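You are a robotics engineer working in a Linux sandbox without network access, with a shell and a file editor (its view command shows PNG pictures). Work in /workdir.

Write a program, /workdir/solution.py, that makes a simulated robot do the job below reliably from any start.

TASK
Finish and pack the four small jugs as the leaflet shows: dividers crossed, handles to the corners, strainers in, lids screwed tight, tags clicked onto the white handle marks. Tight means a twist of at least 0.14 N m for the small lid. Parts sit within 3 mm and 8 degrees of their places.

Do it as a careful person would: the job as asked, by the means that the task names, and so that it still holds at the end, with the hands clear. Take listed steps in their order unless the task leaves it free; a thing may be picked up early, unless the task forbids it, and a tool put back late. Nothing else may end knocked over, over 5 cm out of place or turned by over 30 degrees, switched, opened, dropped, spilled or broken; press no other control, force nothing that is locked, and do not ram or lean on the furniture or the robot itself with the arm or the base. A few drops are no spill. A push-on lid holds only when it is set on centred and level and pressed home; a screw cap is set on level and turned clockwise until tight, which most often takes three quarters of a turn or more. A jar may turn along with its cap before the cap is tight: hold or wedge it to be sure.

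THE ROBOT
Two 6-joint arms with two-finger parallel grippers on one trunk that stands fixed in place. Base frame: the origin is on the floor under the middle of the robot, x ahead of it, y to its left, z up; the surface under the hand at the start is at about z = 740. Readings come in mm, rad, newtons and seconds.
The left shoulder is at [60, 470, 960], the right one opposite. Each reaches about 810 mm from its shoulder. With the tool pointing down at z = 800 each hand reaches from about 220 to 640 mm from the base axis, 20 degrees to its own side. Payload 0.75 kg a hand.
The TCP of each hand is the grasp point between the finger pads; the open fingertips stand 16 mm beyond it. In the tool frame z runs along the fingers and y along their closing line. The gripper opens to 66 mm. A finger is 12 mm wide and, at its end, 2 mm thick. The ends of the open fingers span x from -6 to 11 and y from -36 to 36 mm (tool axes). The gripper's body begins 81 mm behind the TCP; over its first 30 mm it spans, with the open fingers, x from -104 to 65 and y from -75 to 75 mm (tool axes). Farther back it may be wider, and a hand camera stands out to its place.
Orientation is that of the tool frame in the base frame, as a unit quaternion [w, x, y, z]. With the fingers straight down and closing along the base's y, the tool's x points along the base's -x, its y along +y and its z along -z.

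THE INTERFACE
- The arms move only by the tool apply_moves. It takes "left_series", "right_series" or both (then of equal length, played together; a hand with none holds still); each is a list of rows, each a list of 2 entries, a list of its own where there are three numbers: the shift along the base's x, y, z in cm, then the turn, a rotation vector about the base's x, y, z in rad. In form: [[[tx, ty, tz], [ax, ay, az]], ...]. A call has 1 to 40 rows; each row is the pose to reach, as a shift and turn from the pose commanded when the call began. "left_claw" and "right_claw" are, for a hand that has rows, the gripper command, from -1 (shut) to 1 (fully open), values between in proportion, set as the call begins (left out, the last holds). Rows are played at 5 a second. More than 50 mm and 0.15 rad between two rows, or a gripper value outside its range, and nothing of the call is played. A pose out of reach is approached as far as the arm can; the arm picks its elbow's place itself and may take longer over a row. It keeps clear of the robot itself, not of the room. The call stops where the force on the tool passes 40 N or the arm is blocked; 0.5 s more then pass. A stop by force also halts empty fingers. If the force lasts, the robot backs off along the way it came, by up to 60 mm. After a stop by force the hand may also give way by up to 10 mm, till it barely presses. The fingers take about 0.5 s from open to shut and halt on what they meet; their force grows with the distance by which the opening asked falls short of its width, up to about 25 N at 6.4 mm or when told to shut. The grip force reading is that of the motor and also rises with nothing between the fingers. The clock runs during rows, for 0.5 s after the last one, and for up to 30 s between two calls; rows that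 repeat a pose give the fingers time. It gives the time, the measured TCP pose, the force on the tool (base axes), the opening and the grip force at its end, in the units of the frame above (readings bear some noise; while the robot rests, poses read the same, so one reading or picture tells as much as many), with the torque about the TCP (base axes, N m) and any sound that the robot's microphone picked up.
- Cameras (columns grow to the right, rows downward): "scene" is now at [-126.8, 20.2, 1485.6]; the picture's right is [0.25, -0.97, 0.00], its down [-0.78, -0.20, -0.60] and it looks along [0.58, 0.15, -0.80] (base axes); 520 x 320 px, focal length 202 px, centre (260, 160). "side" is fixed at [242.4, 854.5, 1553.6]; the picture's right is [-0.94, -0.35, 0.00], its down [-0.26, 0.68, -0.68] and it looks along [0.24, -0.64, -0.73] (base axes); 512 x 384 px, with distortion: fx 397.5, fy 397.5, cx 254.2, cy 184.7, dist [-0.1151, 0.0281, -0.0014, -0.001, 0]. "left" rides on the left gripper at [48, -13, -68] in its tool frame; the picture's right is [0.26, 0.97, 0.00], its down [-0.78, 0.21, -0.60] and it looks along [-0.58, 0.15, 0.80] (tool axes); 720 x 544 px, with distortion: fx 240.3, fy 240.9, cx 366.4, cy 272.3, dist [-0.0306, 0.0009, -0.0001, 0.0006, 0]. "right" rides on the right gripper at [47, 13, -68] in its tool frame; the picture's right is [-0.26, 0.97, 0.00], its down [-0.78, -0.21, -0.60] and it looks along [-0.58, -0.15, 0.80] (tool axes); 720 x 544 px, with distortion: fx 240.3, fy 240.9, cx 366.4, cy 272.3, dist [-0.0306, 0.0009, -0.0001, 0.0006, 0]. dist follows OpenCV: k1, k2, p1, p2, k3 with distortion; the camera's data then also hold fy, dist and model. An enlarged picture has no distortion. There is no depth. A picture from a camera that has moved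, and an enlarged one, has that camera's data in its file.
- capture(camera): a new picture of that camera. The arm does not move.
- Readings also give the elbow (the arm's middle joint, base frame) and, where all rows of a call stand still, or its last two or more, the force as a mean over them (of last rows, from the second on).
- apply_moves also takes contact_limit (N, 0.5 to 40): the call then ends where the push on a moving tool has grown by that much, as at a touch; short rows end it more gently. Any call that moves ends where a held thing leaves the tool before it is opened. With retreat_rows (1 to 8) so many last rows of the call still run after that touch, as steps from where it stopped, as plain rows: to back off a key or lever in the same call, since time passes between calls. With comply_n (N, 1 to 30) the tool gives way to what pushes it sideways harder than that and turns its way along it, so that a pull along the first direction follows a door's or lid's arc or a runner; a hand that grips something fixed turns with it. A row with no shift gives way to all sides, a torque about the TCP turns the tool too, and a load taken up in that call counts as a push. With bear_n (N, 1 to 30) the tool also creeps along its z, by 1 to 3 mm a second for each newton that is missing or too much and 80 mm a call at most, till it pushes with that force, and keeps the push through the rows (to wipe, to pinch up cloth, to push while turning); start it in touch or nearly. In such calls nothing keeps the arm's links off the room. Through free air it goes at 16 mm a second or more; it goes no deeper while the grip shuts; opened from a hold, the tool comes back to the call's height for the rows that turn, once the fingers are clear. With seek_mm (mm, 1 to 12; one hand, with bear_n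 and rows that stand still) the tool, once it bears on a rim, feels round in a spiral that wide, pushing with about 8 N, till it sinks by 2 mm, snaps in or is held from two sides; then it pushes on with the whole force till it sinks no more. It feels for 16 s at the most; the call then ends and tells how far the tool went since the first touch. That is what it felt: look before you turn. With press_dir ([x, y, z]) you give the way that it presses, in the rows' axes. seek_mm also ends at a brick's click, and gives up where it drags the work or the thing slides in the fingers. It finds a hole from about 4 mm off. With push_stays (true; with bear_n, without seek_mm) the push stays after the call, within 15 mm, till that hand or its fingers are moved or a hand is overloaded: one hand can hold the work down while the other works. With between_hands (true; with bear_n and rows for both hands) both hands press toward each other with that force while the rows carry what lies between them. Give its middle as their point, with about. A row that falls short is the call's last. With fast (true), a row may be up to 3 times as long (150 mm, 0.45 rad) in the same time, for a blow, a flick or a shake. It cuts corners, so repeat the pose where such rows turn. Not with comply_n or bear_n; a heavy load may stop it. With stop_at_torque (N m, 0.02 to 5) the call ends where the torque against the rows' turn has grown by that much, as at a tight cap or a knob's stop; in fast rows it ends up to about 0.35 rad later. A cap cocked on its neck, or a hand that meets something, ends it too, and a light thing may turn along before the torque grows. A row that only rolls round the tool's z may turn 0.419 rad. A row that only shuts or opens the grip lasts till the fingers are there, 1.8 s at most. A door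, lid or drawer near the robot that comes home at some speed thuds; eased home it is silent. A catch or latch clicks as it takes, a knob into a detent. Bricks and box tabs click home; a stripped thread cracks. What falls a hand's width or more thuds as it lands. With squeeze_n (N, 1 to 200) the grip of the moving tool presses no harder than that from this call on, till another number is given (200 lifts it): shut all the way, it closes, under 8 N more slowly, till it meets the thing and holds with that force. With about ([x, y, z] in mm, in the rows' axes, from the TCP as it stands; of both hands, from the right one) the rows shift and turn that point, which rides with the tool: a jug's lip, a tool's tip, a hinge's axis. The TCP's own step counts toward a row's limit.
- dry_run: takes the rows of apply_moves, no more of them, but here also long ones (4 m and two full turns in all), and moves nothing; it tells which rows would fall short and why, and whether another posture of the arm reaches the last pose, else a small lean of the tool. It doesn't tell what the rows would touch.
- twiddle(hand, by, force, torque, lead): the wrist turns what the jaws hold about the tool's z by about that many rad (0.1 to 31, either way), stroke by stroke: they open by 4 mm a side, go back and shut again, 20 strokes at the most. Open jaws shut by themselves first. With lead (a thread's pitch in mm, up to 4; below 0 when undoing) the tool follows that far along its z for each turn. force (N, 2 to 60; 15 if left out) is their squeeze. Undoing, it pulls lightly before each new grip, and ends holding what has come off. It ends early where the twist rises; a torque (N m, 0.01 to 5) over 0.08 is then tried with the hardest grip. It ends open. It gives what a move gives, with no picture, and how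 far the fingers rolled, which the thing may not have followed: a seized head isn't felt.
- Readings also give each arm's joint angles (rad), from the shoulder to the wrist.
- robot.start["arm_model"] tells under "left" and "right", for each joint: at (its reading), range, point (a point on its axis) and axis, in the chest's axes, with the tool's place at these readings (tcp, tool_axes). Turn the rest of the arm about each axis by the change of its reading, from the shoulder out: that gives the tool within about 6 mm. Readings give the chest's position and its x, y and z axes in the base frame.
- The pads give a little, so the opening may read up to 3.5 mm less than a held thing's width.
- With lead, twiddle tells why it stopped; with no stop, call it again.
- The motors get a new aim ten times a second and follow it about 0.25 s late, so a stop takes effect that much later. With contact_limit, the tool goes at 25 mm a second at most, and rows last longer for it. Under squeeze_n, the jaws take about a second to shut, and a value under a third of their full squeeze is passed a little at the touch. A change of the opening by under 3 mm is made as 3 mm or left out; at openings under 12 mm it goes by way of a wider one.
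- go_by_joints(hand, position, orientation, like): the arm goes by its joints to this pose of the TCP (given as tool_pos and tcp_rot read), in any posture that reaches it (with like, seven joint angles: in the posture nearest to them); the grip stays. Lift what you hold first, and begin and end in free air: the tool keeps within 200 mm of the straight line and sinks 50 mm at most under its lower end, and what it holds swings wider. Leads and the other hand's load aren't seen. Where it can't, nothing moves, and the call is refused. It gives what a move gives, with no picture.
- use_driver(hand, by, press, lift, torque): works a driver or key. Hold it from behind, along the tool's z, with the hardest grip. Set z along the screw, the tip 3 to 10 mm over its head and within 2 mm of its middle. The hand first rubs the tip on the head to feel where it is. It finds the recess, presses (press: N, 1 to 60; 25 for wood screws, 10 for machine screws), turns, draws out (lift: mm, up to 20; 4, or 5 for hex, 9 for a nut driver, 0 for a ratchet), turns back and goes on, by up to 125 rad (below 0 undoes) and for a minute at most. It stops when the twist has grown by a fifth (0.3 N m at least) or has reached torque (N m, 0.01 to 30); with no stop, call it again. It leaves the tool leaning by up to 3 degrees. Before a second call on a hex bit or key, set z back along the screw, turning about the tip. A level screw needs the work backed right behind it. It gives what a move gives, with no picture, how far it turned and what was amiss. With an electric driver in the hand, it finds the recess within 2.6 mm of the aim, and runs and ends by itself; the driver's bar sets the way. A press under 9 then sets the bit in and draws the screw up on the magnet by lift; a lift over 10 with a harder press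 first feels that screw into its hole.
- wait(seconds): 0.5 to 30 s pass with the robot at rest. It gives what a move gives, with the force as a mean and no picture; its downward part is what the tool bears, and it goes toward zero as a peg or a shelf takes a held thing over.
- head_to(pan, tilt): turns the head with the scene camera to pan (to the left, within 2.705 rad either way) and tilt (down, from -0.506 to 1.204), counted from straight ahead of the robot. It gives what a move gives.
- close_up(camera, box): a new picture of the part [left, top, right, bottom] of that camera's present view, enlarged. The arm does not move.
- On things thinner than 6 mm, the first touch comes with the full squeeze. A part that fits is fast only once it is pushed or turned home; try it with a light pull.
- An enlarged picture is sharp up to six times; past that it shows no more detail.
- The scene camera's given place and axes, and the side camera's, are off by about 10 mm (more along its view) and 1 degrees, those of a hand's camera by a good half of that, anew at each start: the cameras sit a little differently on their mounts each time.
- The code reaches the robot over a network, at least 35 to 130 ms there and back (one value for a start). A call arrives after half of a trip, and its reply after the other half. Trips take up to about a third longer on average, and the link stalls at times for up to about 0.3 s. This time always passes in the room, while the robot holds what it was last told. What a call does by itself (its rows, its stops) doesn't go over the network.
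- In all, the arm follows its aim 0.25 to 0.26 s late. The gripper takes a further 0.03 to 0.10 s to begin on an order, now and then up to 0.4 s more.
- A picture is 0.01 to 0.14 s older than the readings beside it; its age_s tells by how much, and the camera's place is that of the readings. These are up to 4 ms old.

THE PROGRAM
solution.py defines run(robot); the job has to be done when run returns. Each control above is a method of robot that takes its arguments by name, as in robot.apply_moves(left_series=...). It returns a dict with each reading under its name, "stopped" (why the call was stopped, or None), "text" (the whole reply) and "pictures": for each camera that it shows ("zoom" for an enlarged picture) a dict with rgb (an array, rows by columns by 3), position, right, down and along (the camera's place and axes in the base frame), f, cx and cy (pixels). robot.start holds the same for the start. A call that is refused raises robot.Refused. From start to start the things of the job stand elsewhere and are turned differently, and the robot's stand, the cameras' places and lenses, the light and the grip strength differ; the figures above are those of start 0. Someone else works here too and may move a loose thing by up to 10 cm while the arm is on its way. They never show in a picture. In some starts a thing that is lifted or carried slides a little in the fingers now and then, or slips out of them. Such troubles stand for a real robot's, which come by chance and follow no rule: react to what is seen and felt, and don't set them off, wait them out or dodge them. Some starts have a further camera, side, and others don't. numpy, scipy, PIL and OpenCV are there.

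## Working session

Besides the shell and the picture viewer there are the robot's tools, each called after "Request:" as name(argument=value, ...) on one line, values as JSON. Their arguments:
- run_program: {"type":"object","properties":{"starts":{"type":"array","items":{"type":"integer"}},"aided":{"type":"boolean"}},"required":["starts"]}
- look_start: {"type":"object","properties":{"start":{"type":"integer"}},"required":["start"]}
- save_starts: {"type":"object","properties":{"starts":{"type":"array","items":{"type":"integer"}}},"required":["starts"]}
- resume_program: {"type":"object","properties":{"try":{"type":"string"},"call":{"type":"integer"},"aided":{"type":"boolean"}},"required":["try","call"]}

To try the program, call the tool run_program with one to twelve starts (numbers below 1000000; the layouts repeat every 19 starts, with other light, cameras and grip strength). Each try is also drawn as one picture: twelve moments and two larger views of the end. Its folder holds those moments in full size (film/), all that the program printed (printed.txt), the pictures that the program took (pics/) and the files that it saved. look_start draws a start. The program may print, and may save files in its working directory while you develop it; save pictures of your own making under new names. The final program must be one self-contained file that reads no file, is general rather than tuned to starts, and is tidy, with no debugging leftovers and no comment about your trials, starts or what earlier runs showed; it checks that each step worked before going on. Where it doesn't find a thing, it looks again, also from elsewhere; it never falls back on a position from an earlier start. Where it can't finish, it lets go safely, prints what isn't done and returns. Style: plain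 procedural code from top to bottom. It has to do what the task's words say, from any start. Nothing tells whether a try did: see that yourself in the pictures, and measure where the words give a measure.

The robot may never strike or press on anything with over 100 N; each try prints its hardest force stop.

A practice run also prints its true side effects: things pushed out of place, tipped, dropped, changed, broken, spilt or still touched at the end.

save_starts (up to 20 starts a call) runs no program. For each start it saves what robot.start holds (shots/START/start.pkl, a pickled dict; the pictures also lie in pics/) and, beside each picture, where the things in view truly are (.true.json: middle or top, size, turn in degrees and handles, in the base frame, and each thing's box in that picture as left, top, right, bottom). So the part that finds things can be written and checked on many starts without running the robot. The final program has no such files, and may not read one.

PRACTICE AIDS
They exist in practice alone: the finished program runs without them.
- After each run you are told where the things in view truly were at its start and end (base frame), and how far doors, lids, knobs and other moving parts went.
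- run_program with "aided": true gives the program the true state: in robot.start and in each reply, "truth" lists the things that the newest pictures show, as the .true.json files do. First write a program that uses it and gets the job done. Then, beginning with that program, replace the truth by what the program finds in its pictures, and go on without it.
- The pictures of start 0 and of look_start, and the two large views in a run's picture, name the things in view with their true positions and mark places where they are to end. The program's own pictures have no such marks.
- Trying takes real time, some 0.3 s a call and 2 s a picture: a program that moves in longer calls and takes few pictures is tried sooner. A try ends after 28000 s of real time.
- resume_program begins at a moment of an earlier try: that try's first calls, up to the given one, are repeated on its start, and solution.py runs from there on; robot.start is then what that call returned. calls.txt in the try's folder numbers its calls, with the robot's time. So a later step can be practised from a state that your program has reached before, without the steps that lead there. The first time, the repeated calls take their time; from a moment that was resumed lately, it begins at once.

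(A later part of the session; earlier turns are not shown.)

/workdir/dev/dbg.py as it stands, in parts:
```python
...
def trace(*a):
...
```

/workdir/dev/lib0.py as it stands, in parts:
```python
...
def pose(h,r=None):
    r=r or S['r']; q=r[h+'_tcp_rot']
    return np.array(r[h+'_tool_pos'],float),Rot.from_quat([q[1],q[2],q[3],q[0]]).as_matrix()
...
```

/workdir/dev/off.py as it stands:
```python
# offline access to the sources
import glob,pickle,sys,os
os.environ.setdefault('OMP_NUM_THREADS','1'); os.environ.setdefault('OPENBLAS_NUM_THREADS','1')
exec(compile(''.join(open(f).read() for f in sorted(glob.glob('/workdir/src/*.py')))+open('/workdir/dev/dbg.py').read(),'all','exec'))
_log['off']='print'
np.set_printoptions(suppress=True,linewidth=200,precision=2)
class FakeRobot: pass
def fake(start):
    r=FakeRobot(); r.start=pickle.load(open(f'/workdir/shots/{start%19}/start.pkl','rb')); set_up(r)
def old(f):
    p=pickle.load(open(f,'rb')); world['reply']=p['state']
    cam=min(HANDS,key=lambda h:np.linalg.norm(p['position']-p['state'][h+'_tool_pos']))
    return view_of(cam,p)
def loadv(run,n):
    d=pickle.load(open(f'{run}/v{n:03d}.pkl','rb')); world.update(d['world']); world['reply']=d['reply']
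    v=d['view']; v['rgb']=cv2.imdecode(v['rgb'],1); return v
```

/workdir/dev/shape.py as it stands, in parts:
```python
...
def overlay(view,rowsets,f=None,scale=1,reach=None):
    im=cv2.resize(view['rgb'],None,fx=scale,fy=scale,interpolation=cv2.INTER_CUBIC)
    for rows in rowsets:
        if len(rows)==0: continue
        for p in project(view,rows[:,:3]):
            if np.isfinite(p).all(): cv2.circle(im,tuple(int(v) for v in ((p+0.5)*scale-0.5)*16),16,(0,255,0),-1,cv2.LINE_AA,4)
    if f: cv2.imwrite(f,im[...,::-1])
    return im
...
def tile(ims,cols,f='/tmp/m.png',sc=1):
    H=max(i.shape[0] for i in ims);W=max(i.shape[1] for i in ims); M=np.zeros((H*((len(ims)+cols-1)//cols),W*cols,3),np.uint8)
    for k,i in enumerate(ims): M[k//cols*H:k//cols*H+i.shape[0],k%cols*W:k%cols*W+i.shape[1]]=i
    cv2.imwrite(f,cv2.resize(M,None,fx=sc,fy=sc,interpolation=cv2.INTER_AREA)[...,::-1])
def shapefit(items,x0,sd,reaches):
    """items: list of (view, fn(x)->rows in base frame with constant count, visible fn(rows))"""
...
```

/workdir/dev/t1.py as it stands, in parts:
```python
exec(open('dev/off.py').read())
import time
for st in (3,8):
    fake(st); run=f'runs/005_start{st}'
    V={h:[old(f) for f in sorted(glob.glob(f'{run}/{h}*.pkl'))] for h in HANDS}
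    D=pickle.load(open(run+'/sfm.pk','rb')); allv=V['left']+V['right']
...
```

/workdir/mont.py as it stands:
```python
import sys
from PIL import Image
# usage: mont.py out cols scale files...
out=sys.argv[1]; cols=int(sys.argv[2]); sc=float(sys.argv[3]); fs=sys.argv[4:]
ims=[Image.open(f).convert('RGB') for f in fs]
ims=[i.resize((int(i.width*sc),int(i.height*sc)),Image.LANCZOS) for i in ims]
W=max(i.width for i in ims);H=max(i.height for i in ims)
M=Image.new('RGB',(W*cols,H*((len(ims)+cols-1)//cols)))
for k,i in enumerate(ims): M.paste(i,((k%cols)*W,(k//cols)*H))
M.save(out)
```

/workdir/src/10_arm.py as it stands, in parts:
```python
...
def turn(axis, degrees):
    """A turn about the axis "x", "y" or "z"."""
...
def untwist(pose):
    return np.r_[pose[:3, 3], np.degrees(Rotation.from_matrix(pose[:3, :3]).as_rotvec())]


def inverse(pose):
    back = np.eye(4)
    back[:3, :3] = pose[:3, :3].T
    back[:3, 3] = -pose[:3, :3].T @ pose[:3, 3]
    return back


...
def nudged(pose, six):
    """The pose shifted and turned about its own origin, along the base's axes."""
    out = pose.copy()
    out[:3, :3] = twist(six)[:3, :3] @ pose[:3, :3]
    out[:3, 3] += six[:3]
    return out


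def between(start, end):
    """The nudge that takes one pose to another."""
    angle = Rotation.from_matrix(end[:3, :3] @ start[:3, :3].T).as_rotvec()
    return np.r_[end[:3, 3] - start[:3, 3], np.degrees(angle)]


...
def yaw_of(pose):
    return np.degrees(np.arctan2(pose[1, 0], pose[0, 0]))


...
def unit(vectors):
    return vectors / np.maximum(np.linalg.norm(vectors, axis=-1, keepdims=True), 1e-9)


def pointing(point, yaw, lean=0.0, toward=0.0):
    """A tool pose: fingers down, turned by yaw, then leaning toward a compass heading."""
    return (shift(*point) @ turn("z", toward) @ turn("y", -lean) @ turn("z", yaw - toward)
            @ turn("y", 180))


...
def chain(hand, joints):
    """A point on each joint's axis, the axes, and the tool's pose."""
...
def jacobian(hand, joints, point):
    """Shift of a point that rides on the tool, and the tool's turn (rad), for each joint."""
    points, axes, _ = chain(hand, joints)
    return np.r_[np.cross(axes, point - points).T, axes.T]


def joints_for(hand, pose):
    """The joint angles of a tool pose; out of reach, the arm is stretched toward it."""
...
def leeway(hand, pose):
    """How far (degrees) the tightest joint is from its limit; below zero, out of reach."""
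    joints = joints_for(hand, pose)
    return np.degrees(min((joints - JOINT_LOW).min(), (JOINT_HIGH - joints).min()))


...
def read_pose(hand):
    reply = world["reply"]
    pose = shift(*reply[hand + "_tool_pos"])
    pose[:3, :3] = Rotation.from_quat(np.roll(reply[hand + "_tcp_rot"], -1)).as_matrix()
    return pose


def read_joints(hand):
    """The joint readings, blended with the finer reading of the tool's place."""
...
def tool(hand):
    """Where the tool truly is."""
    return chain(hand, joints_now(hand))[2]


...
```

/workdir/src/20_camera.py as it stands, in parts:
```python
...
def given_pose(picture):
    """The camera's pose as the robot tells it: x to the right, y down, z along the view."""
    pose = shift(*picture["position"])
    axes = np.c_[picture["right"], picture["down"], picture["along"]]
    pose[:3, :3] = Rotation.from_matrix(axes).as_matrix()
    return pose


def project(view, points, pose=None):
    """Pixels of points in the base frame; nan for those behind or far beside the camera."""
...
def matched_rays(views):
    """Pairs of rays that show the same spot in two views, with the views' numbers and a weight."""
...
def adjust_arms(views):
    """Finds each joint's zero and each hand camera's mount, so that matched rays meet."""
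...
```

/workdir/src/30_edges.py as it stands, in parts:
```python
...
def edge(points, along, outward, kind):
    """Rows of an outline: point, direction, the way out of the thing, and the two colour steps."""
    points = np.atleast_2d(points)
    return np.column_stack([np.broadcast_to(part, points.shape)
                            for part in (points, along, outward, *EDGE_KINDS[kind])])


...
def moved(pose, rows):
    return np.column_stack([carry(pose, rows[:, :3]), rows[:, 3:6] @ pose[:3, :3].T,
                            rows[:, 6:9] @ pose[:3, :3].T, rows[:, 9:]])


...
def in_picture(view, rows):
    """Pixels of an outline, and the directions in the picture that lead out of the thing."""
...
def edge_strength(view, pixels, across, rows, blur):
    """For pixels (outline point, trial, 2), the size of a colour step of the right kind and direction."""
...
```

View /tmp/m.png

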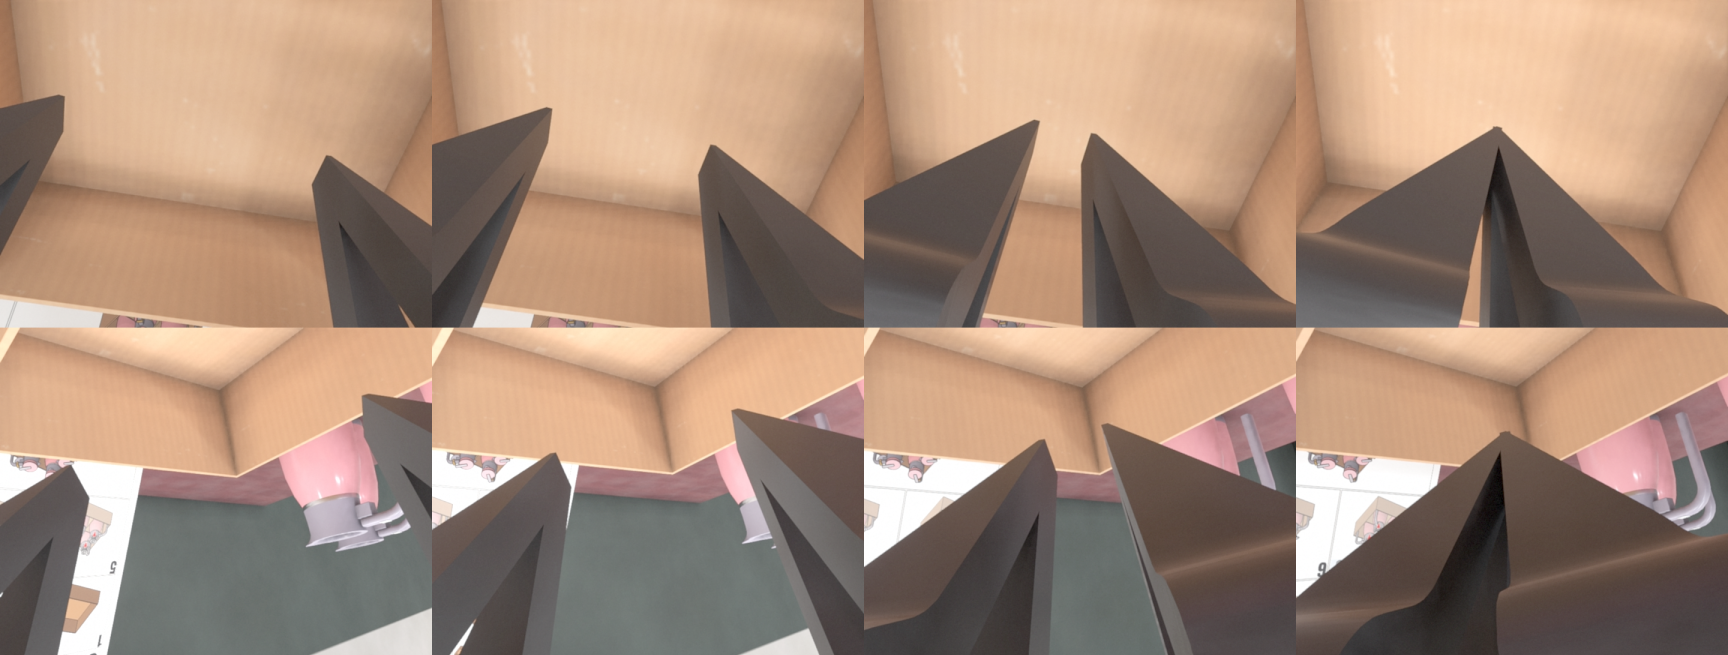

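View /tmp/m2.png

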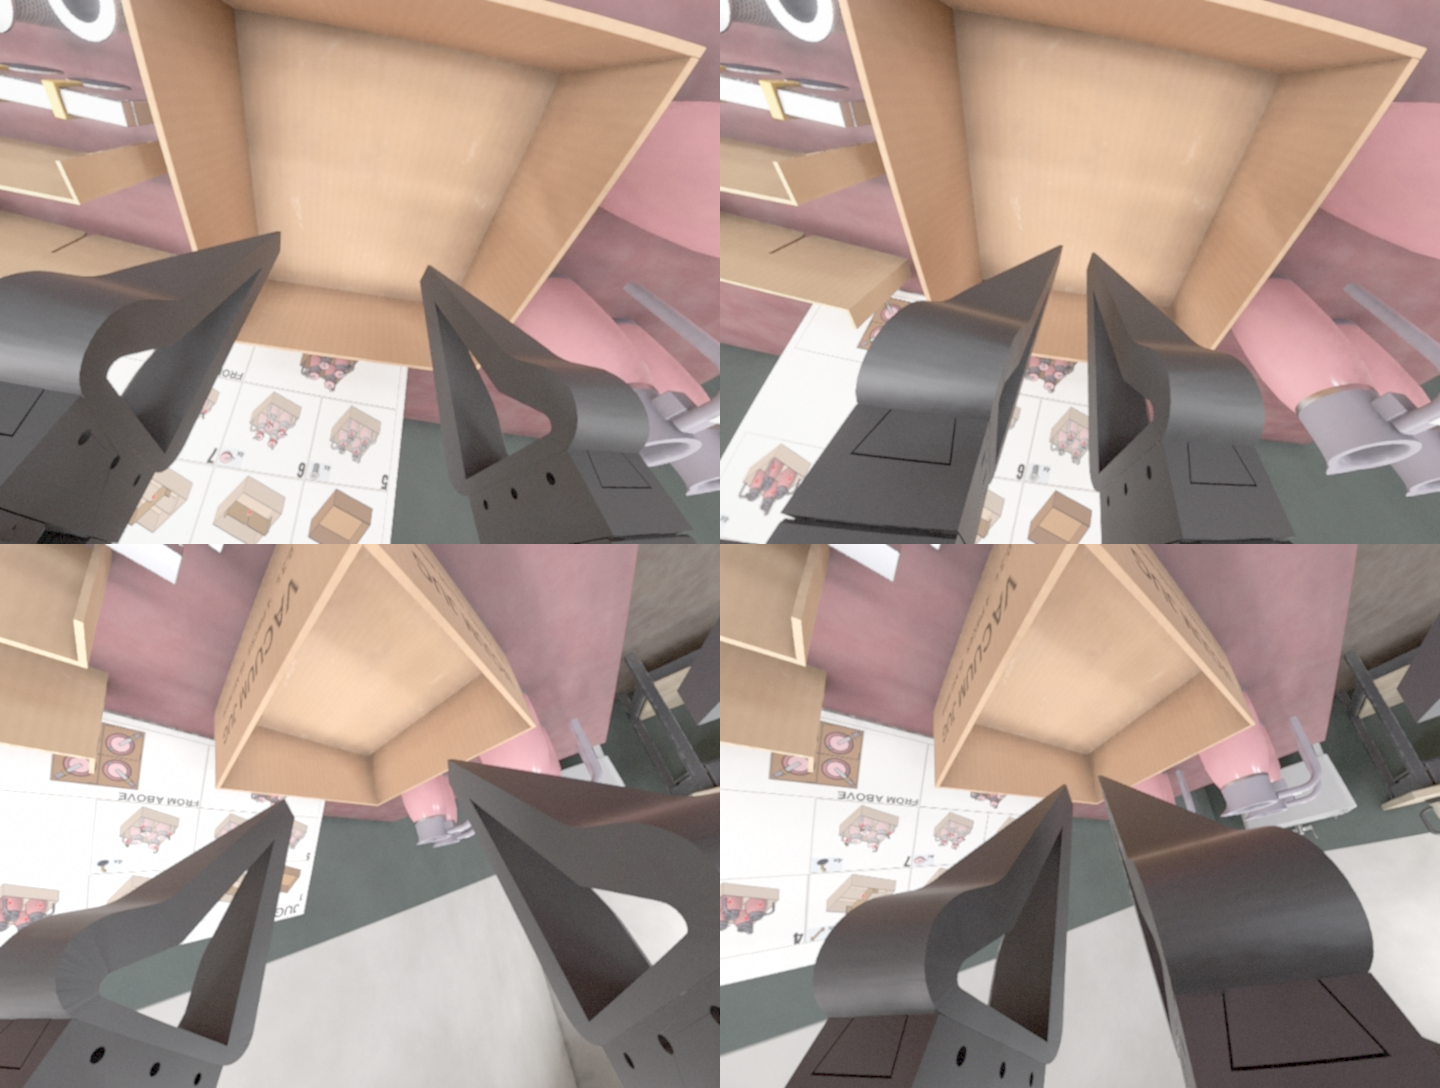

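```bash
cd /workdir && cat > dev/fing.py <<'E'
exec(open('dev/off.py').read()); exec(open('dev/shape.py').read())
V=[];M=[]
for st in (10,11,12,13):
    fake(st)
    for h in HANDS:
        V.append([old(f'runs/007_start{st}/{h}_{c}{z}.pkl') for z in ('z','') for c in (1,0.2,-0.6)]); M.append(world[h]['mount'].copy())
NS=8
def model(s,g):
    t,a1,b1,a3,b3,y0,xa,xb=s; rows=[]
    for side in(1,-1):
        m=np.array([1,side,1]); y=g/2+y0
        for st,d,L,out in (((xa,y+t,16),(a1,b1,-1),28,(0.3,1,0.3)),((xb,y,16),(a3,b3,-1),50,(-1,-1,0)),((xa,y,16),(-1,0,0),xa-xb,(0,-1,1))):
            k=np.linspace(1,L-1,12)[:,None]; rows.append(edge((np.array(st)+k*np.array(d))*m,unit(np.array(d,float))*m,np.array(out)*m,'dark'))
    return np.concatenate(rows)
s0=np.array([1.3,0.2,0.5,-0.25,0.08,0,8.5,-1.5])
items=[]; x0=[s0]
G=lambda v:v['gaps'][v['camera']]
for k,vs in enumerate(V):
    for v in vs: v['pose']=M[k]
    sh=np.array([(x,y,z) for x in np.arange(-12,12,.5) for y in np.arange(-14,14,.5) for z in np.arange(-12,12,1.)]); tot=0
    for v in vs[:2]:
        rows=model(s0,G(v)).reshape(6,12,15)[:,:4].reshape(-1,15)
        tot=tot+np.concatenate([(lambda q:(q[1]*q[0]/(q[0]+.1)).sum(0))(edge_strength(v,project(v,rows[:,None,:3]-s),in_picture(v,rows)[1][:,None],rows,3)) for s in np.array_split(sh,4)])
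    x0.append(np.r_[sh[tot.argmax()],0,0,0]); 
    for v in vs:
        v['pose']=np.eye(4)
        items.append((v,(lambda x,k=k,v=v:moved(inverse(nudged(M[k],x[NS+6*k:NS+6+6*k])),model(x[:NS],G(v)))),(lambda r,x,v=v:((project(v,r[:,:3])>5)&(project(v,r[:,:3])<[714,538])).all(1)),list(range(NS))+list(range(NS+6*k,NS+6+6*k))))
x0=np.concatenate(x0); print(x0[NS:].reshape(-1,6))
sd=np.array([1,.2,.2,.2,.2,.5,1,2]+[6,6,6,1,1,1]*8)
x,s=shapefit([it for i,it in enumerate(items) if i%6<3],x0,sd,[30,30,20,20,15,10,10,6,6,4,3,3])
x1=x.copy()
x,s=shapefit(items,x1,sd,[6,6,4,4,3,3,2,2])
print(x[NS:].reshape(-1,6)); print(s[:NS+6]); print(x[:NS].round(3).tolist(),x[NS:].reshape(-1,6).mean(0))
tile([overlay(items[i][0],[items[i][1](x)]) for i in (0,2,3,30,31,34)],3,sc=0.8)
E
time python dev/fing.py
```

```text
[[11.5  2.   0.   0.   0.   0. ]
 [ 4.5  0.5  1.   0.   0.   0. ]
 [ 7.  -1.  -8.   0.   0.   0. ]
 [-3.5 -3.  -2.   0.   0.   0. ]
 [-3.5  4.5 -8.   0.   0.   0. ]
 [-3.  -2.5  3.   0.   0.   0. ]
 [-1.5  3.5  0.   0.   0.   0. ]
 [ 0.5 -1.  -1.   0.   0.   0. ]]
n 1452 mad px 0.3050451385974884
n 3117 mad px 0.31208453118801116
[[14.23  3.08 -7.6  -0.01  0.48  0.18]
 [ 3.78  0.6   0.45 -0.04  0.41 -0.02]
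 [ 7.42 -0.84 -7.52 -0.38 -0.25  0.52]
 [-2.21 -2.39 -1.29 -0.   -0.95  0.42]
 [-3.25  4.25 -7.93 -0.14 -0.13  0.03]
 [-2.6  -1.37  3.38  0.54 -0.33  0.33]
 [-1.94  2.83 -0.28 -0.11  0.12 -0.49]
 [ 0.44 -0.55 -0.29  0.49 -0.17 -0.08]]
[0.1  0.01 0.01 0.01 0.   0.01 0.83 0.83 0.92 0.19 0.32 0.07 0.31 0.08]
[1.905, 0.201, 0.443, -0.356, 0.1, -0.039, 8.401, -1.527] [ 1.98  0.7  -2.63  0.05 -0.1   0.11]
real	0m12.188s
user	0m11.381s
sys	0m1.108s
```

View /tmp/m.png

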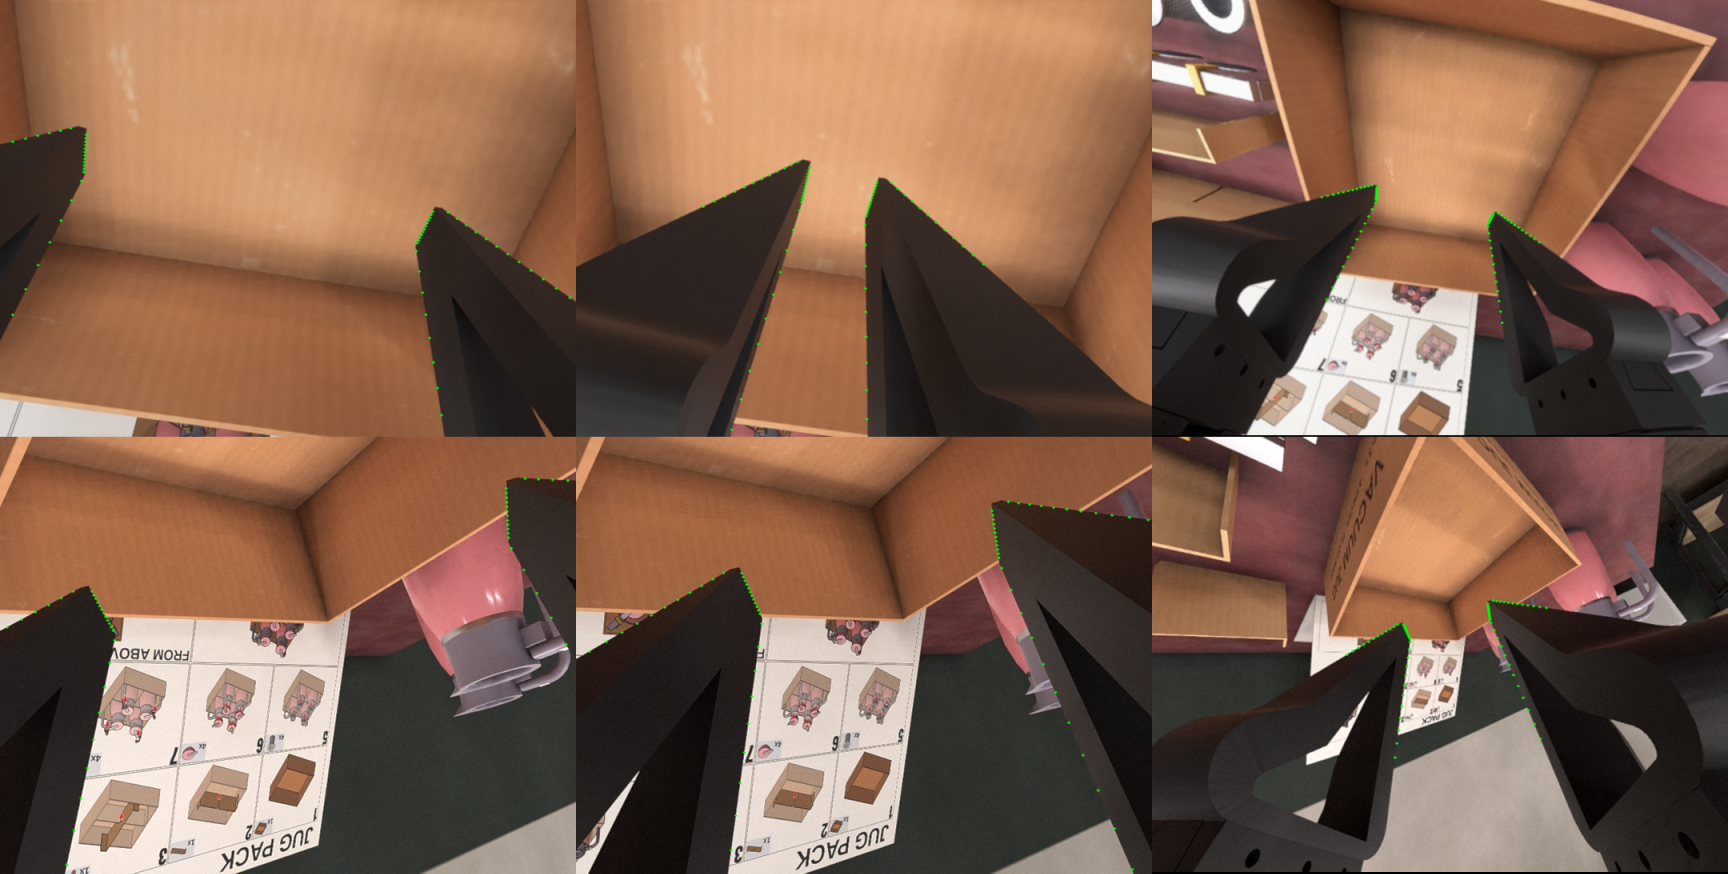

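```bash
cd /workdir
sed -n '/^def run/,$p' runs/005_start3/solution.py; grep -n "def ori" -A8 dev/lib0.py; cat > /tmp/a.py <<'E'
exec(open('dev/off.py').read())
for st in range(19):
    fake(st); print(st,tool('left')[:3,3],tool('right')[:3,3],world['left']['shoulder'],list(world['reply']['pictures']),world['reply']['pictures']['scene']['position'],world['reply']['head pan, tilt'])
E
python /tmp/a.py
```

```text
def run(robot):
    init(robot); rng=np.random.default_rng(1)
    go('right',[230,-400,1070])
    for h,lo,hi,N in [('left',[300,-20,900],[570,560,1060],36),('right',[280,-300,880],[560,60,1040],24)]:
        if h=='right':
            go('left',[300,300,1080],ori(0)); go('left',[230,450,1100],ori(0))
        k=0
        while k<N:
            p=rng.uniform(lo,hi); b=bearing(h,p)
            if h=='left' and p[1]>200 and p[2]<990: continue
            if h=='right' and p[1]>-60 and p[2]<920: continue
            R=ori(b+rng.uniform(-70,70) if h=='left' else rng.uniform(-20,80),rng.uniform(0,30),b+rng.uniform(-90,90))
            q=ik(h,p,R)
            if q is None or q[2]<0.5 or q[4]>2.1: continue
            p0=S['cmd'][h][0]
            if h=='left' and min(p0[2],p[2])<990 and max(p0[1],p[1])>200: go(h,[p0[0]-15,p0[1]+15,1000]); go(h,[p[0]-15,p[1]+15,1000],R)
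            go(h,p,R); cap(h,f'{h}{k:02d}'); k+=1
            if k%6==5:
                go(h,p+[-15,0,25]); go(h,p); cap(h,f'{h}{k:02d}'); k+=1
15:def ori(yaw=0,tilt=0,tdir=0):
16-    # tool down, turned by yaw, leaned so that the fingers point toward heading tdir
17-    a=np.radians(tdir)
18-    return rv(np.radians(tilt)*np.array([np.sin(a),-np.cos(a),0]))@Rz(yaw)@DOWN
19-def bearing(h,p): return np.degrees(np.arctan2(p[1]-SH[h][1],p[0]-SH[h][0]))
20-def go(h,p,R=None,claw=None,step=30,astep=0.12,hold=0,**kw):
21-    p0,R0=S['cmd'][h]; p=np.array(p,float); R=R0 if R is None else R
22-    d=p-p0; w=lg(R@R0.T)
23-    n=int(max(1,np.ceil(np.linalg.norm(d)/step),np.ceil(np.linalg.norm(w)/astep)))
0 [ 307.17  175.47 1060.32] [ 269.36 -104.12 1067.24] [ 60. 470. 960.] ['scene', 'right', 'left', 'side'] [-126.8   20.2 1485.6] [0.248, 0.932]
1 [ 322.73  144.65 1005.16] [341.39 -86.82 974.64] [ 60. 470. 960.] ['scene', 'right', 'left', 'side'] [-121.9   25.2 1493.3] [0.288, 0.841]
2 [ 352.87  223.55 1027.54] [ 326.26 -133.76 1018.67] [ 60. 470. 960.] ['scene', 'right', 'left', 'side'] [-126.4   16.4 1485. ] [0.201, 0.939]
3 [ 316.07  158.32 1066.66] [ 279.76  -70.23 1061.13] [ 60. 470. 960.] ['scene', 'right', 'left', 'side'] [-136.5   33.  1480.1] [0.438, 1.0]
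4 [ 301.02  186.03 1081.16] [ 388.52 -149.17  975.5 ] [ 60. 470. 960.] ['scene', 'right', 'left', 'side'] [-114.2    7.3 1500.1] [0.079, 0.766]
5 [ 298.87  189.56 1088.25] [ 343.54  -78.05 1013.59] [ 60. 470. 960.] ['scene', 'right', 'left', 'side'] [-132.    27.2 1482.3] [0.349, 0.972]
6 [ 321.44  146.59 1016.48] [ 334.23 -112.26 1030.93] [ 60. 470. 960.] ['scene', 'right', 'left', 'side'] [-141.    29.9 1474.9] [0.426, 1.068]
7 [ 317.74  154.93 1054.75] [ 330.79 -121.75 1005.28] [ 60. 470. 960.] ['scene', 'right', 'left', 'side'] [-120.3   24.8 1495.6] [0.279, 0.817]
8 [ 321.39  145.22 1009.52] [340.65 -88.71 975.11] [ 60. 470. 960.] ['scene', 'right', 'left', 'side'] [-116.4   12.4 1497.5] [0.136, 0.794]
9 [ 316.63  158.11 1028.95] [ 340.56  -89.62 1038.37] [ 60. 470. 960.] ['scene', 'right', 'left', 'side'] [-132.5   21.3 1479.8] [0.278, 1.004]
10 [ 373.56  185.67 1007.31] [ 390.1  -144.56  974.96] [ 60. 470. 960.] ['scene', 'right', 'left', 'side'] [-134.9   29.7 1480.2] [0.391, 0.997]
11 [ 357.21  215.89 1037.34] [ 268.96 -102.82 1063.11] [ 60. 470. 960.] ['scene', 'right', 'left', 'side'] [-130.5   27.1 1483.7] [0.342, 0.955]
12 [ 312.86  165.4  1083.07] [339.04 -94.74 975.04] [ 60. 470. 960.] ['scene', 'right', 'left', 'side'] [-116.6   19.8 1499.4] [0.216, 0.775]
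13 [ 321.67  145.61 1016.12] [ 336.71 -101.77  975.59] [ 60. 470. 960.] ['scene', 'right', 'left', 'side'] [-117.4   21.4 1498.7] [0.236, 0.782]
14 [ 365.47  202.06 1032.96] [ 326.8  -132.53 1013.62] [ 60. 470. 960.] ['scene', 'right', 'left', 'side'] [-117.6   21.4 1498.3] [0.236, 0.787]
15 [ 301.98  184.59 1106.84] [ 273.8   -91.54 1062.8 ] [ 60. 470. 960.] ['scene', 'right', 'left', 'side'] [-127.9   21.7 1484.7] [0.269, 0.942]
16 [ 323.93  141.75 1048.71] [338.44 -96.05 975.13] [ 60. 470. 960.] ['scene', 'right', 'left', 'side'] [-128.4   15.  1482.5] [0.188, 0.97]
17 [ 365.35  202.19 1012.28] [ 273.85  -91.41 1058.49] [ 60. 470. 960.] ['scene', 'right', 'left', 'side'] [-133.4   29.8 1481.7] [0.384, 0.979]
18 [ 394.95  258.64 1028.41] [ 326.18 -133.73 1017.16] [ 60. 470. 960.] ['scene', 'right', 'left', 'side'] [-134.6   21.5 1477.8] [0.29, 1.03]
```

```bash
cd /workdir && python mont.py /tmp/m1.png 5 0.7 shots/*/pics/000_scene.png
```

```text
(no output)
```

View /tmp/m1.png

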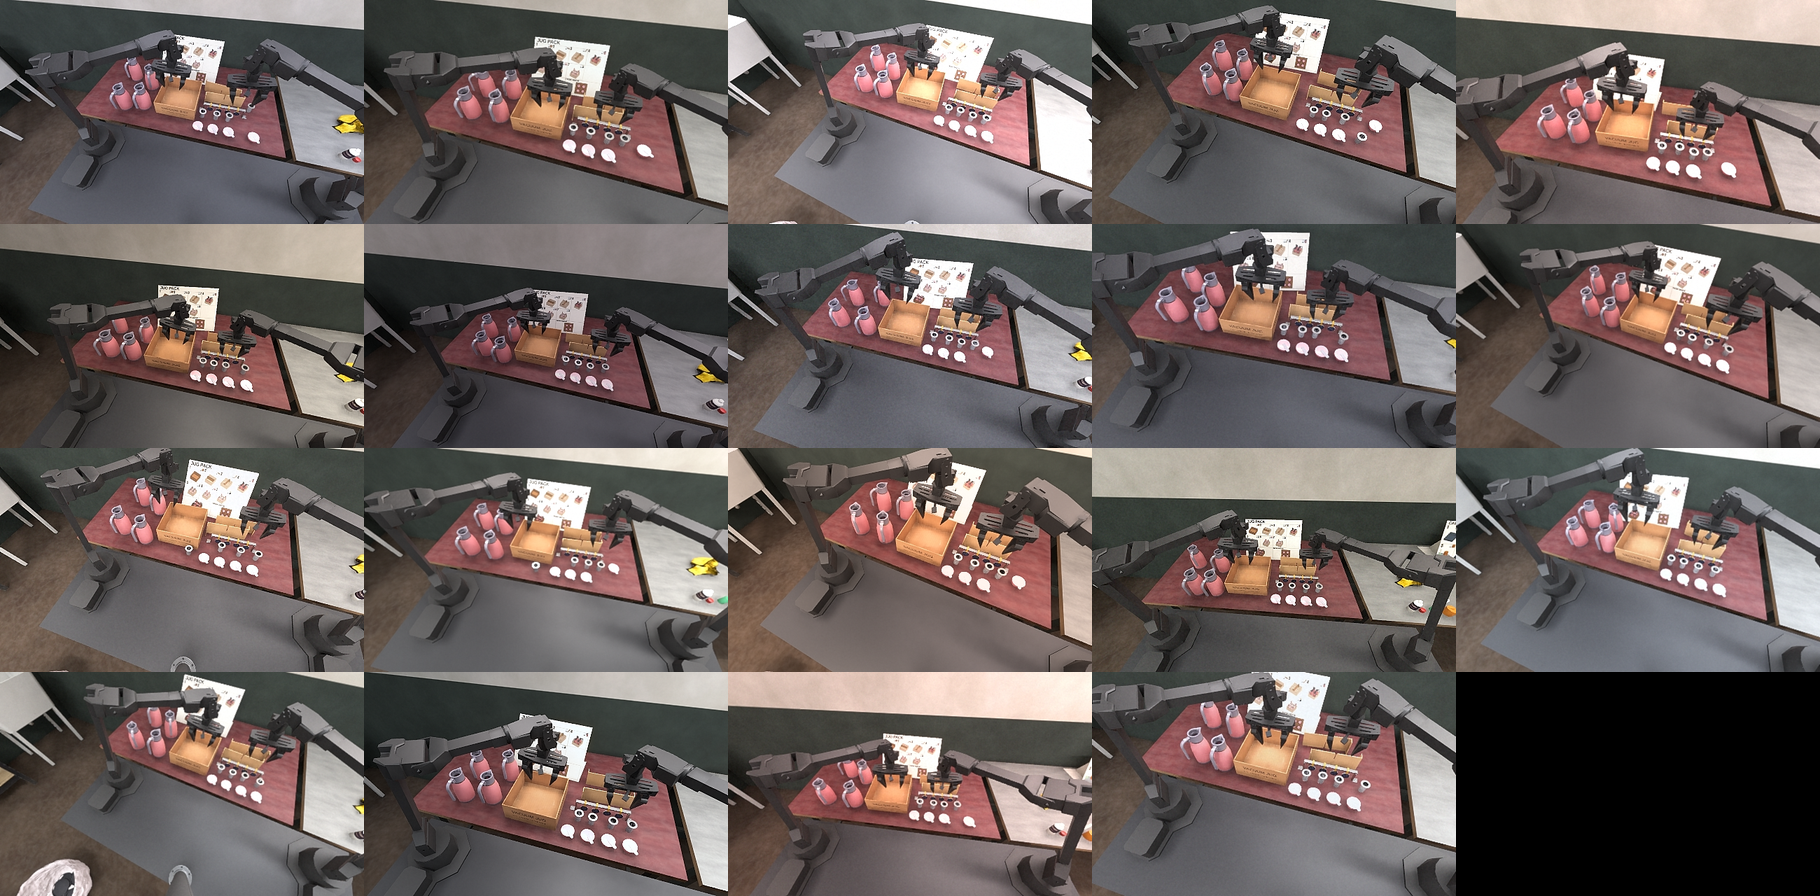

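```bash
cd /workdir && cat > dev/sel.py <<'E'
exec(open('dev/off.py').read())
DATA=[]
for st in (3,8):
    fake(st); run=f'runs/005_start{st}'
    views=[old(f) for h in HANDS for f in sorted(glob.glob(f'{run}/{h}*.pkl'))]
    pairs=matched_rays(views); _m=matched_rays; matched_rays=lambda v:pairs
    e,n=adjust_arms(views); matched_rays=_m
    N=24+6*len(views); poses=[];slopes=[]
    for k,view in enumerate(views):
        hand=view['camera']; own=12*HANDS.index(hand); j=view['joints']+np.radians(e[own//12][:6]); held=chain(hand,j)[2]; pose=held@nudged(world[hand]['mount'],e[own//12][6:])
        s=np.zeros((6,N)); s[:,own:own+6]=s[:,24+6*k:30+6*k]=np.radians(jacobian(hand,j,pose[:3,3])); s[:3,own+6:own+9]=held[:3,:3]; s[3:,own+9:own+12]=np.radians(held[:3,:3]); poses.append(pose); slopes.append(s)
    I={}
    for i,j,a,b,trust in pairs:
        a,b=a@poses[i][:3,:3].T,b@poses[j][:3,:3].T; base=poses[j][:3,3]-poses[i][:3,3]
        across,by_a,by_b=np.cross(a,b),np.cross(base,a),np.cross(b,base); scale=np.sqrt((by_a**2+by_b**2).sum(1))/trust; miss=across@base/scale
        across-=np.outer(across@base,base)/(base@base); s=np.c_[-across,np.cross(a,by_b),across,np.cross(b,by_a)]/scale[:,None]
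        w=0.3/0.0025**2*(abs(miss)<0.008); I[i,j]=s.T*w@s
    DATA.append((I,slopes,[(v['camera'],v['tools'][v['camera']]) for v in views]))
pickle.dump(DATA,open('/tmp/sel.pk','wb'))
E
time python dev/sel.py; cat > dev/sel2.py <<'E'
exec(open('dev/off.py').read()); fake(3)
DATA=pickle.load(open('/tmp/sel.pk','rb')); T=DATA[0][2]
W=[]
for h,pts in (('left',[(420,260,900),(520,150,930),(350,550,900),(600,500,900),(320,0,770)]),('right',[(460,-60,810),(320,-200,760),(560,-200,820)])):
    for p in pts:
        J=np.zeros((6,24)); o=12*HANDS.index(h); J[:,o:o+6]=jacobian(h,joints_for(h,pointing(p,0)),np.array(p))*np.array([.01745]*3+[5]*3)[:,None]; W.append(J*(1 if h=='left' else .7))
W=np.concatenate(W)
def cost(S):
    S=sorted(S); c=0; idx=np.r_[np.arange(24),np.concatenate([24+6*k+np.arange(6) for k in S])]
    for I,sl,_ in DATA:
        A=np.diag(np.r_[np.tile([1.5,1.5,1.5,3,1.5,1.5,.5,.2,.3,.1,.3,.1],2),np.full(6*len(S),.06)]**-2.)
        for i,j in itertools.combinations(S,2):
            if (i,j) in I: B=np.r_[sl[i][:,idx],sl[j][:,idx]]; A+=B.T@I[i,j]@B
        c+=np.trace(W@np.linalg.inv(A)[:24,:24]@W.T)
    return np.sqrt(c/2/len(W))
ok=[k for k,(h,P) in enumerate(T) if P[2,3]>(945 if h=='left' else 885) ]
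S=[ok[0],ok[1],ok[-1]]
for n in range(11): S.append(min((k for k in ok if k not in S),key=lambda k:cost(S+[k]))); print(len(S),cost(S))
for r in range(2):
  for i in range(len(S)):
    R=S[:i]+S[i+1:]; S[i]=min((k for k in ok if k not in R),key=lambda k:cost(R+[k]))
print(cost(S),cost(ok))
for k in sorted(S):
    h,P=T[k]; z=P[:3,2]; lean=np.degrees(np.arccos(-z[2])); tow=np.degrees(np.arctan2(z[1],z[0])); yaw=yaw_of(turn('z',tow)@turn('y',lean)@turn('z',-tow)@P@turn('y',180))
    print(k,h,P[:3,3].round(),round(yaw),round(lean),round(tow),round(leeway(h,P)))
E
time python dev/sel2.py
```

```text
arms 36141 42348 [-0.84  0.01  0.22  2.88 -1.07  0.    2.54  6.1   4.6  -0.48  0.54  0.81  1.26  0.46 -0.36 -3.27 -1.25 -0.   -3.54 -4.06 -3.71 -0.41 -0.19 -0.31] 0.01
arms 41870 48316 [ 1.87  0.21 -0.22 -5.2  -0.03  0.   -2.22  1.34 -0.77  0.4  -0.1   0.79  0.3  -0.19  0.59 -1.12 -1.71 -0.    5.14 -5.67  1.02  0.85 -0.23 -2.35] 0.02
4 3.7537126877162965
5 2.411167475329749
6 1.6957134139817607
7 1.3328800164857044
8 1.1319573942024597
9 1.0165959185019913
10 0.9396898417062256
11 0.8635474933387136
12 0.8068563357098343
13 0.7614481541844977
14 0.7219261250345406
0.6868962355516123 0.36347728898965564
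0 left [552. 164. 964.] 14 12 -22 20
8 left [372. -11. 999.] -26 25 -98 29
10 left [539. 227. 992.] -93 19 53 22
12 left [524. 495. 999.] -33 23 -53 51
22 left [ 384.  208. 1047.] -81 28 8 52
23 left [ 382.  210. 1056.] -81 28 7 52
24 left [ 460.  449. 1001.] -22 24 -90 40
32 left [ 379.   38. 1016.] -32 18 -139 12
36 right [ 521. -153.  892.] 72 17 -38 24
50 right [ 510. -284. 1012.] 61 27 55 48
54 right [ 331. -132.  944.] 41 6 -22 51
55 right [411. -73. 941.] 79 11 13 36
56 right [ 506. -135.  922.] 8 29 121 21
58 right [ 390. -172. 1028.] -2 18 -43 33
real	4m14.083s
user	4m15.329s
sys	0m2.610s

real	0m6.258s
user	0m6.159s
sys	0m0.080s
```

```bash
cd /workdir && for f in runs/003_start0/pics/00{2_left,3_zoom,4_zoom}.json runs/002_start0/pics/00{3_scene,4_zoom}.json; do python -c "
import json,sys; print(json.load(open('$f')))"; done; head -12 runs/003_start0/calls.txt | cut -c1-200; python -c "
import json; d=json.load(open('shots/0/pics/000_side.true.json')); 
for t in (d if isinstance(d,list) else d.values()): print(t)" | cut -c1-400 | head -30
```

```text
{'position': [403.2, 184.8, 1036.4], 'right': [-0.0694, 0.9962, -0.0537], 'down': [0.3987, 0.0771, 0.9139], 'along': [0.9144, 0.042, -0.4024], 'f': 240.3, 'cx': 366.4, 'cy': 272.3, 'fy': 240.9, 'dist': [-0.0306, 0.0009, -0.0001, 0.0006, 0], 'model': 'radial', 'age_s': 0.052}
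{'position': [403.5, 184.5, 1035.5], 'right': [-0.0689, 0.9963, -0.052], 'down': [0.3992, 0.0752, 0.9138], 'along': [0.9143, 0.0423, -0.4028], 'f': 951.9, 'cx': 172.6, 'cy': 290.3, 'age_s': 0.048}
{'position': [403.5, 184.5, 1035.4], 'right': [-0.0689, 0.9963, -0.0518], 'down': [0.3992, 0.0751, 0.9138], 'along': [0.9143, 0.0423, -0.4029], 'f': 944.0, 'cx': 658.3, 'cy': 326.5, 'age_s': 0.031}
{'position': [-111.6, 14.5, 1506.5], 'right': [0.1508, -0.9886, 0.0], 'down': [-0.6363, -0.097, -0.7653], 'along': [0.7565, 0.1154, -0.6437], 'f': 201.8, 'cx': 260.0, 'cy': 160.0, 'age_s': 0.05}
{'position': [-111.6, 14.5, 1506.5], 'right': [0.1508, -0.9886, 0.0], 'down': [-0.6363, -0.097, -0.7653], 'along': [0.7565, 0.1154, -0.6437], 'f': 734.0, 'cx': 281.8, 'cy': 207.3, 'age_s': 0.024}
1 2.0 s apply_moves
2 2.0 s capture
3 2.5 s close_up
4 2.8 s close_up
5 3.2 s close_up
6 3.6 s close_up
7 6.8 s apply_moves
8 6.8 s capture
9 7.2 s close_up
10 9.3 s apply_moves
11 9.3 s capture
12 9.8 s close_up
0.0
[{'name': 'display carton', 'centre': [489.0, 194.0, 790.0], 'size': [251.0, 251.0, 100.0], 'yaw': -90.0, 'tilt': 0, 'foot_top_z': [740.0, 840.0], 'box': [188, 138, 316, 254]}, {'name': 'card divider', 'centre': [535.0, -90.0, 785.0], 'size': [240.0, 56.0, 90.0], 'yaw': -90.0, 'tilt': 0, 'foot_top_z': [740.0, 830.0], 'box': [260, 92, 286, 147]}, {'name': 'card divider', 'centre': [618.0, -72.0, 78
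```

```bash
cd /workdir && cat dev/lib0.py | sed -n 20,60p; cat > /tmp/a.py <<'E'
exec(open('dev/off.py').read())
M=[]
for st in range(19):
    fake(st); M.append([untwist(inverse(chain(h,read_joints(h))[2])@given_pose(world['reply']['pictures'][h])) for h in HANDS])
M=np.array(M); np.set_printoptions(precision=3); print(M.mean(0),M.std(0))
for st in (3,8):
  fake(st)
  for h in HANDS:
    V=[old(f) for f in sorted(glob.glob(f'runs/005_start{st}/{h}*.pkl'))]
    M=np.array([untwist(inverse(v['tools'][h])@v['given']) for v in V]); print(M.mean(0),M.std(0))
print(world['reply'].keys())
E
python /tmp/a.py
```

```text
def go(h,p,R=None,claw=None,step=30,astep=0.12,hold=0,**kw):
    p0,R0=S['cmd'][h]; p=np.array(p,float); R=R0 if R is None else R
    d=p-p0; w=lg(R@R0.T)
    n=int(max(1,np.ceil(np.linalg.norm(d)/step),np.ceil(np.linalg.norm(w)/astep)))
    n=min(n,40-hold)
    rows=[[list(d*k/n/10),list(w*k/n)] for k in list(range(1,n+1))+[n]*hold]
    a={h+'_series':rows}
    if claw is not None: a[h+'_claw']=claw
    r=S['robot'].apply_moves(**a,**kw); S['r']=r; S['cmd'][h]=(p,R)
    pm,Rm=pose(h)
    print(f"go {h} t={r['t']} cmd {p.round(1)} err {(pm-p).round(1)} aerr {np.degrees(lg(Rm@R.T)).round(2)} F {r[h+'_ft_force']} gap {r[h+'_finger_gap']} gf {r[h+'_gripper_force']} stop {r['stopped']}")
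    return r
def rec(r,key,name):
    p=dict(r['pictures'][key]); p['name']=name
    p['state']={k:v for k,v in S['r'].items() if k not in('pictures','text','arm_model')}
    p['truth']=r.get('truth')
    pickle.dump(p,open(name+'.pkl','wb')); Image.fromarray(p['rgb']).save(name+'.png')
    return p
def cap(cam,name):
    return rec(S['robot'].capture(camera=cam),cam,name)
def proj(p,X):
    d=np.array(X,float)-p['position']; x=d@p['right']/(d@p['along']); y=d@p['down']/(d@p['along'])
    if 'dist' in p:
        r2=x*x+y*y; k=1+p['dist'][0]*r2+p['dist'][1]*r2*r2; x*=k; y*=k
    return p['cx']+p['f']*x,p['cy']+p.get('fy',p['f'])*y
def zoom(cam,p,u,v,z,name):
    H,W=p['rgb'].shape[:2]; w=W/z/2; h=H/z/2
    u=np.clip(u,w,W-w); v=np.clip(v,h,H-h)
    return rec(S['robot'].close_up(camera=cam,box=[int(u-w),int(v-h),int(u+w),int(v+h)]),'zoom',name)
def zoomat(cam,p,X,z,name):
    return zoom(cam,p,*proj(p,X),z,name)
def ik(h,p,R):
    w=np.array(p,float)-200*R[:,2]-SH[h]; b=np.arctan2(w[1],w[0]); r=np.hypot(w[0],w[1]); d=np.linalg.norm(w)
    L1=np.hypot(300,60); L2=300
    c=(d*d-L1*L1-L2*L2)/(2*L1*L2)
    if c>1: return None
    e=np.arccos(c); a=np.arctan2(r,w[2])-np.arctan2(L2*np.sin(e),L1+L2*np.cos(e))
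    M=(rv([0,0,b])@rv([0,a+e,0])).T@R
    return np.array([b,a-0.1974,e+0.1974,np.arctan2(M[1,2],M[0,2]),np.arccos(M[2,2]),np.arctan2(M[2,1],-M[2,0])])
def fk(h,q):
    R2=rv([0,0,q[0]])@rv([0,q[1],0]); R3=R2@rv([0,q[2],0]); R6=R3@rv([0,0,q[3]])@rv([0,q[4],0])@rv([0,0,q[5]])
[[ 47.751 -12.841 -67.027 -31.175 -24.016  72.41 ]
 [ 47.359  12.491 -68.136 -25.699 -33.412 100.841]] [[0.647 0.628 0.27  0.057 0.059 0.047]
 [0.707 0.544 0.147 0.061 0.048 0.046]]
[ 47.91  -12.247 -67.258 -31.195 -24.037  72.46 ] [0.376 0.343 0.254 0.048 0.046 0.045]
[ 48.059  13.    -68.123 -25.691 -33.465 100.837] [0.368 0.338 0.23  0.059 0.073 0.058]
[ 47.104 -12.894 -67.077 -31.206 -23.958  72.475] [0.365 0.536 0.431 0.078 0.058 0.06 ]
[ 46.902  12.199 -67.918 -25.754 -33.456 100.878] [0.421 0.487 0.385 0.08  0.103 0.088]
dict_keys(['stopped', 't', 'left_tool_pos', 'left_tcp_rot', 'left_ft_force', 'left_moment', 'left_finger_gap', 'left_gripper_force', 'left_joint angles', 'left_elbow', 'right_tool_pos', 'right_tcp_rot', 'right_ft_force', 'right_moment', 'right_finger_gap', 'right_gripper_force', 'right_joint angles', 'right_elbow', "right joints allow a turn about the tool's z of", 'chest position', 'chest axes', 'head pan, tilt'])
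```

```bash
cd /workdir && cat > /tmp/a.py <<'E'
exec(open('dev/off.py').read()); np.set_printoptions(precision=3)
for st in (3,8):
  fake(st)
  for h in HANDS:
    A=[];B=[];C=[];Rs=[]
    for f in sorted(glob.glob(f'runs/005_start{st}/{h}*.pkl')):
        v=old(f); j=np.array(world["reply"][h + "_joint angles"])[[0, 1, 3, 4, 5, 6]] * JOINT_SIGNS[h]; P=chain(h,j)[2]
        A.append(between(P,read_pose(h))); B.append(untwist(inverse(P)@v['given'])); C.append(v['given'][:3,3]-read_pose(h)[:3,3]); Rs.append(read_pose(h)[:3,:3])
    A,B,C=map(np.array,(A,B,C)); print(st,h,'toolpos-fk',A.mean(0),A.std(0)); print('    cam in fk',B.mean(0),B.std(0))
    X=np.concatenate([np.c_[R,np.eye(3)] for R in Rs]); x=np.linalg.lstsq(X,C.ravel(),rcond=None)[0]; print('    cam-toolpos',x,(X@x-C.ravel()).reshape(-1,3).std(0))
E
python /tmp/a.py; grep -n "keys" runs/00*/printed.txt | head
```

```text
3 left toolpos-fk [ 0.055 -0.039 -0.016 -0.029 -0.02   0.051] [0.252 0.291 0.284 0.064 0.064 0.074]
    cam in fk [ 47.809 -12.23  -67.255 -31.209 -24.046  72.43 ] [0.418 0.426 0.355 0.061 0.059 0.061]
    cam-toolpos [ 47.588 -12.562 -67.536   0.059   0.65   -0.291] [0.164 0.174 0.251]
3 right toolpos-fk [-0.054 -0.008 -0.024  0.012 -0.033 -0.041] [0.249 0.231 0.368 0.071 0.066 0.063]
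    cam in fk [ 48.087  13.008 -68.143 -25.699 -33.477 100.853] [0.389 0.343 0.338 0.08  0.089 0.078]
    cam-toolpos [ 47.436  12.47  -67.618  -0.863   0.031   0.481] [0.192 0.231 0.267]
8 left toolpos-fk [ 0.022  0.017 -0.067 -0.024 -0.011  0.029] [0.261 0.269 0.357 0.065 0.072 0.055]
    cam in fk [ 47.076 -12.901 -67.027 -31.206 -23.973  72.45 ] [0.352 0.566 0.582 0.097 0.07  0.069]
    cam-toolpos [ 47.53  -12.666 -67.512   0.318  -0.741  -0.283] [0.219 0.236 0.406]
8 right toolpos-fk [-0.001 -0.    -0.006  0.027 -0.009 -0.033] [0.296 0.26  0.347 0.068 0.071 0.061]
    cam in fk [ 46.886  12.181 -67.923 -25.76  -33.466 100.898] [0.437 0.532 0.471 0.09  0.106 0.1  ]
    cam-toolpos [ 47.67   12.358 -67.456   0.792   0.311   0.634] [0.356 0.338 0.423]
runs/002_start0/printed.txt:23:dict_keys(['stopped', 'text', 't', 'left_tool_pos', 'left_tcp_rot', 'left_ft_force', 'left_moment', 'left_finger_gap', 'left_gripper_force', 'left_joint angles', 'left_elbow', 'right_tool_pos', 'right_tcp_rot', 'right_ft_force', 'right_moment', 'right_finger_gap', 'right_gripper_force', 'right_joint angles', 'right_elbow', "left joints allow a turn about the tool's z of", "right joints allow a turn about the tool's z of", 'chest position', 'chest axes', 'head pan, tilt', 'pictures']) dict_keys([])
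runs/002_start0/printed.txt:44:dict_keys(['stopped', 'text', 't', 'left_tool_pos', 'left_tcp_rot', 'left_ft_force', 'left_moment', 'left_finger_gap', 'left_gripper_force', 'left_joint angles', 'left_elbow', 'right_tool_pos', 'right_tcp_rot', 'right_ft_force', 'right_moment', 'right_finger_gap', 'right_gripper_force', 'right_joint angles', 'right_elbow', 'chest position', 'chest axes', 'head pan, tilt', 'pictures']) dict_keys([])
```

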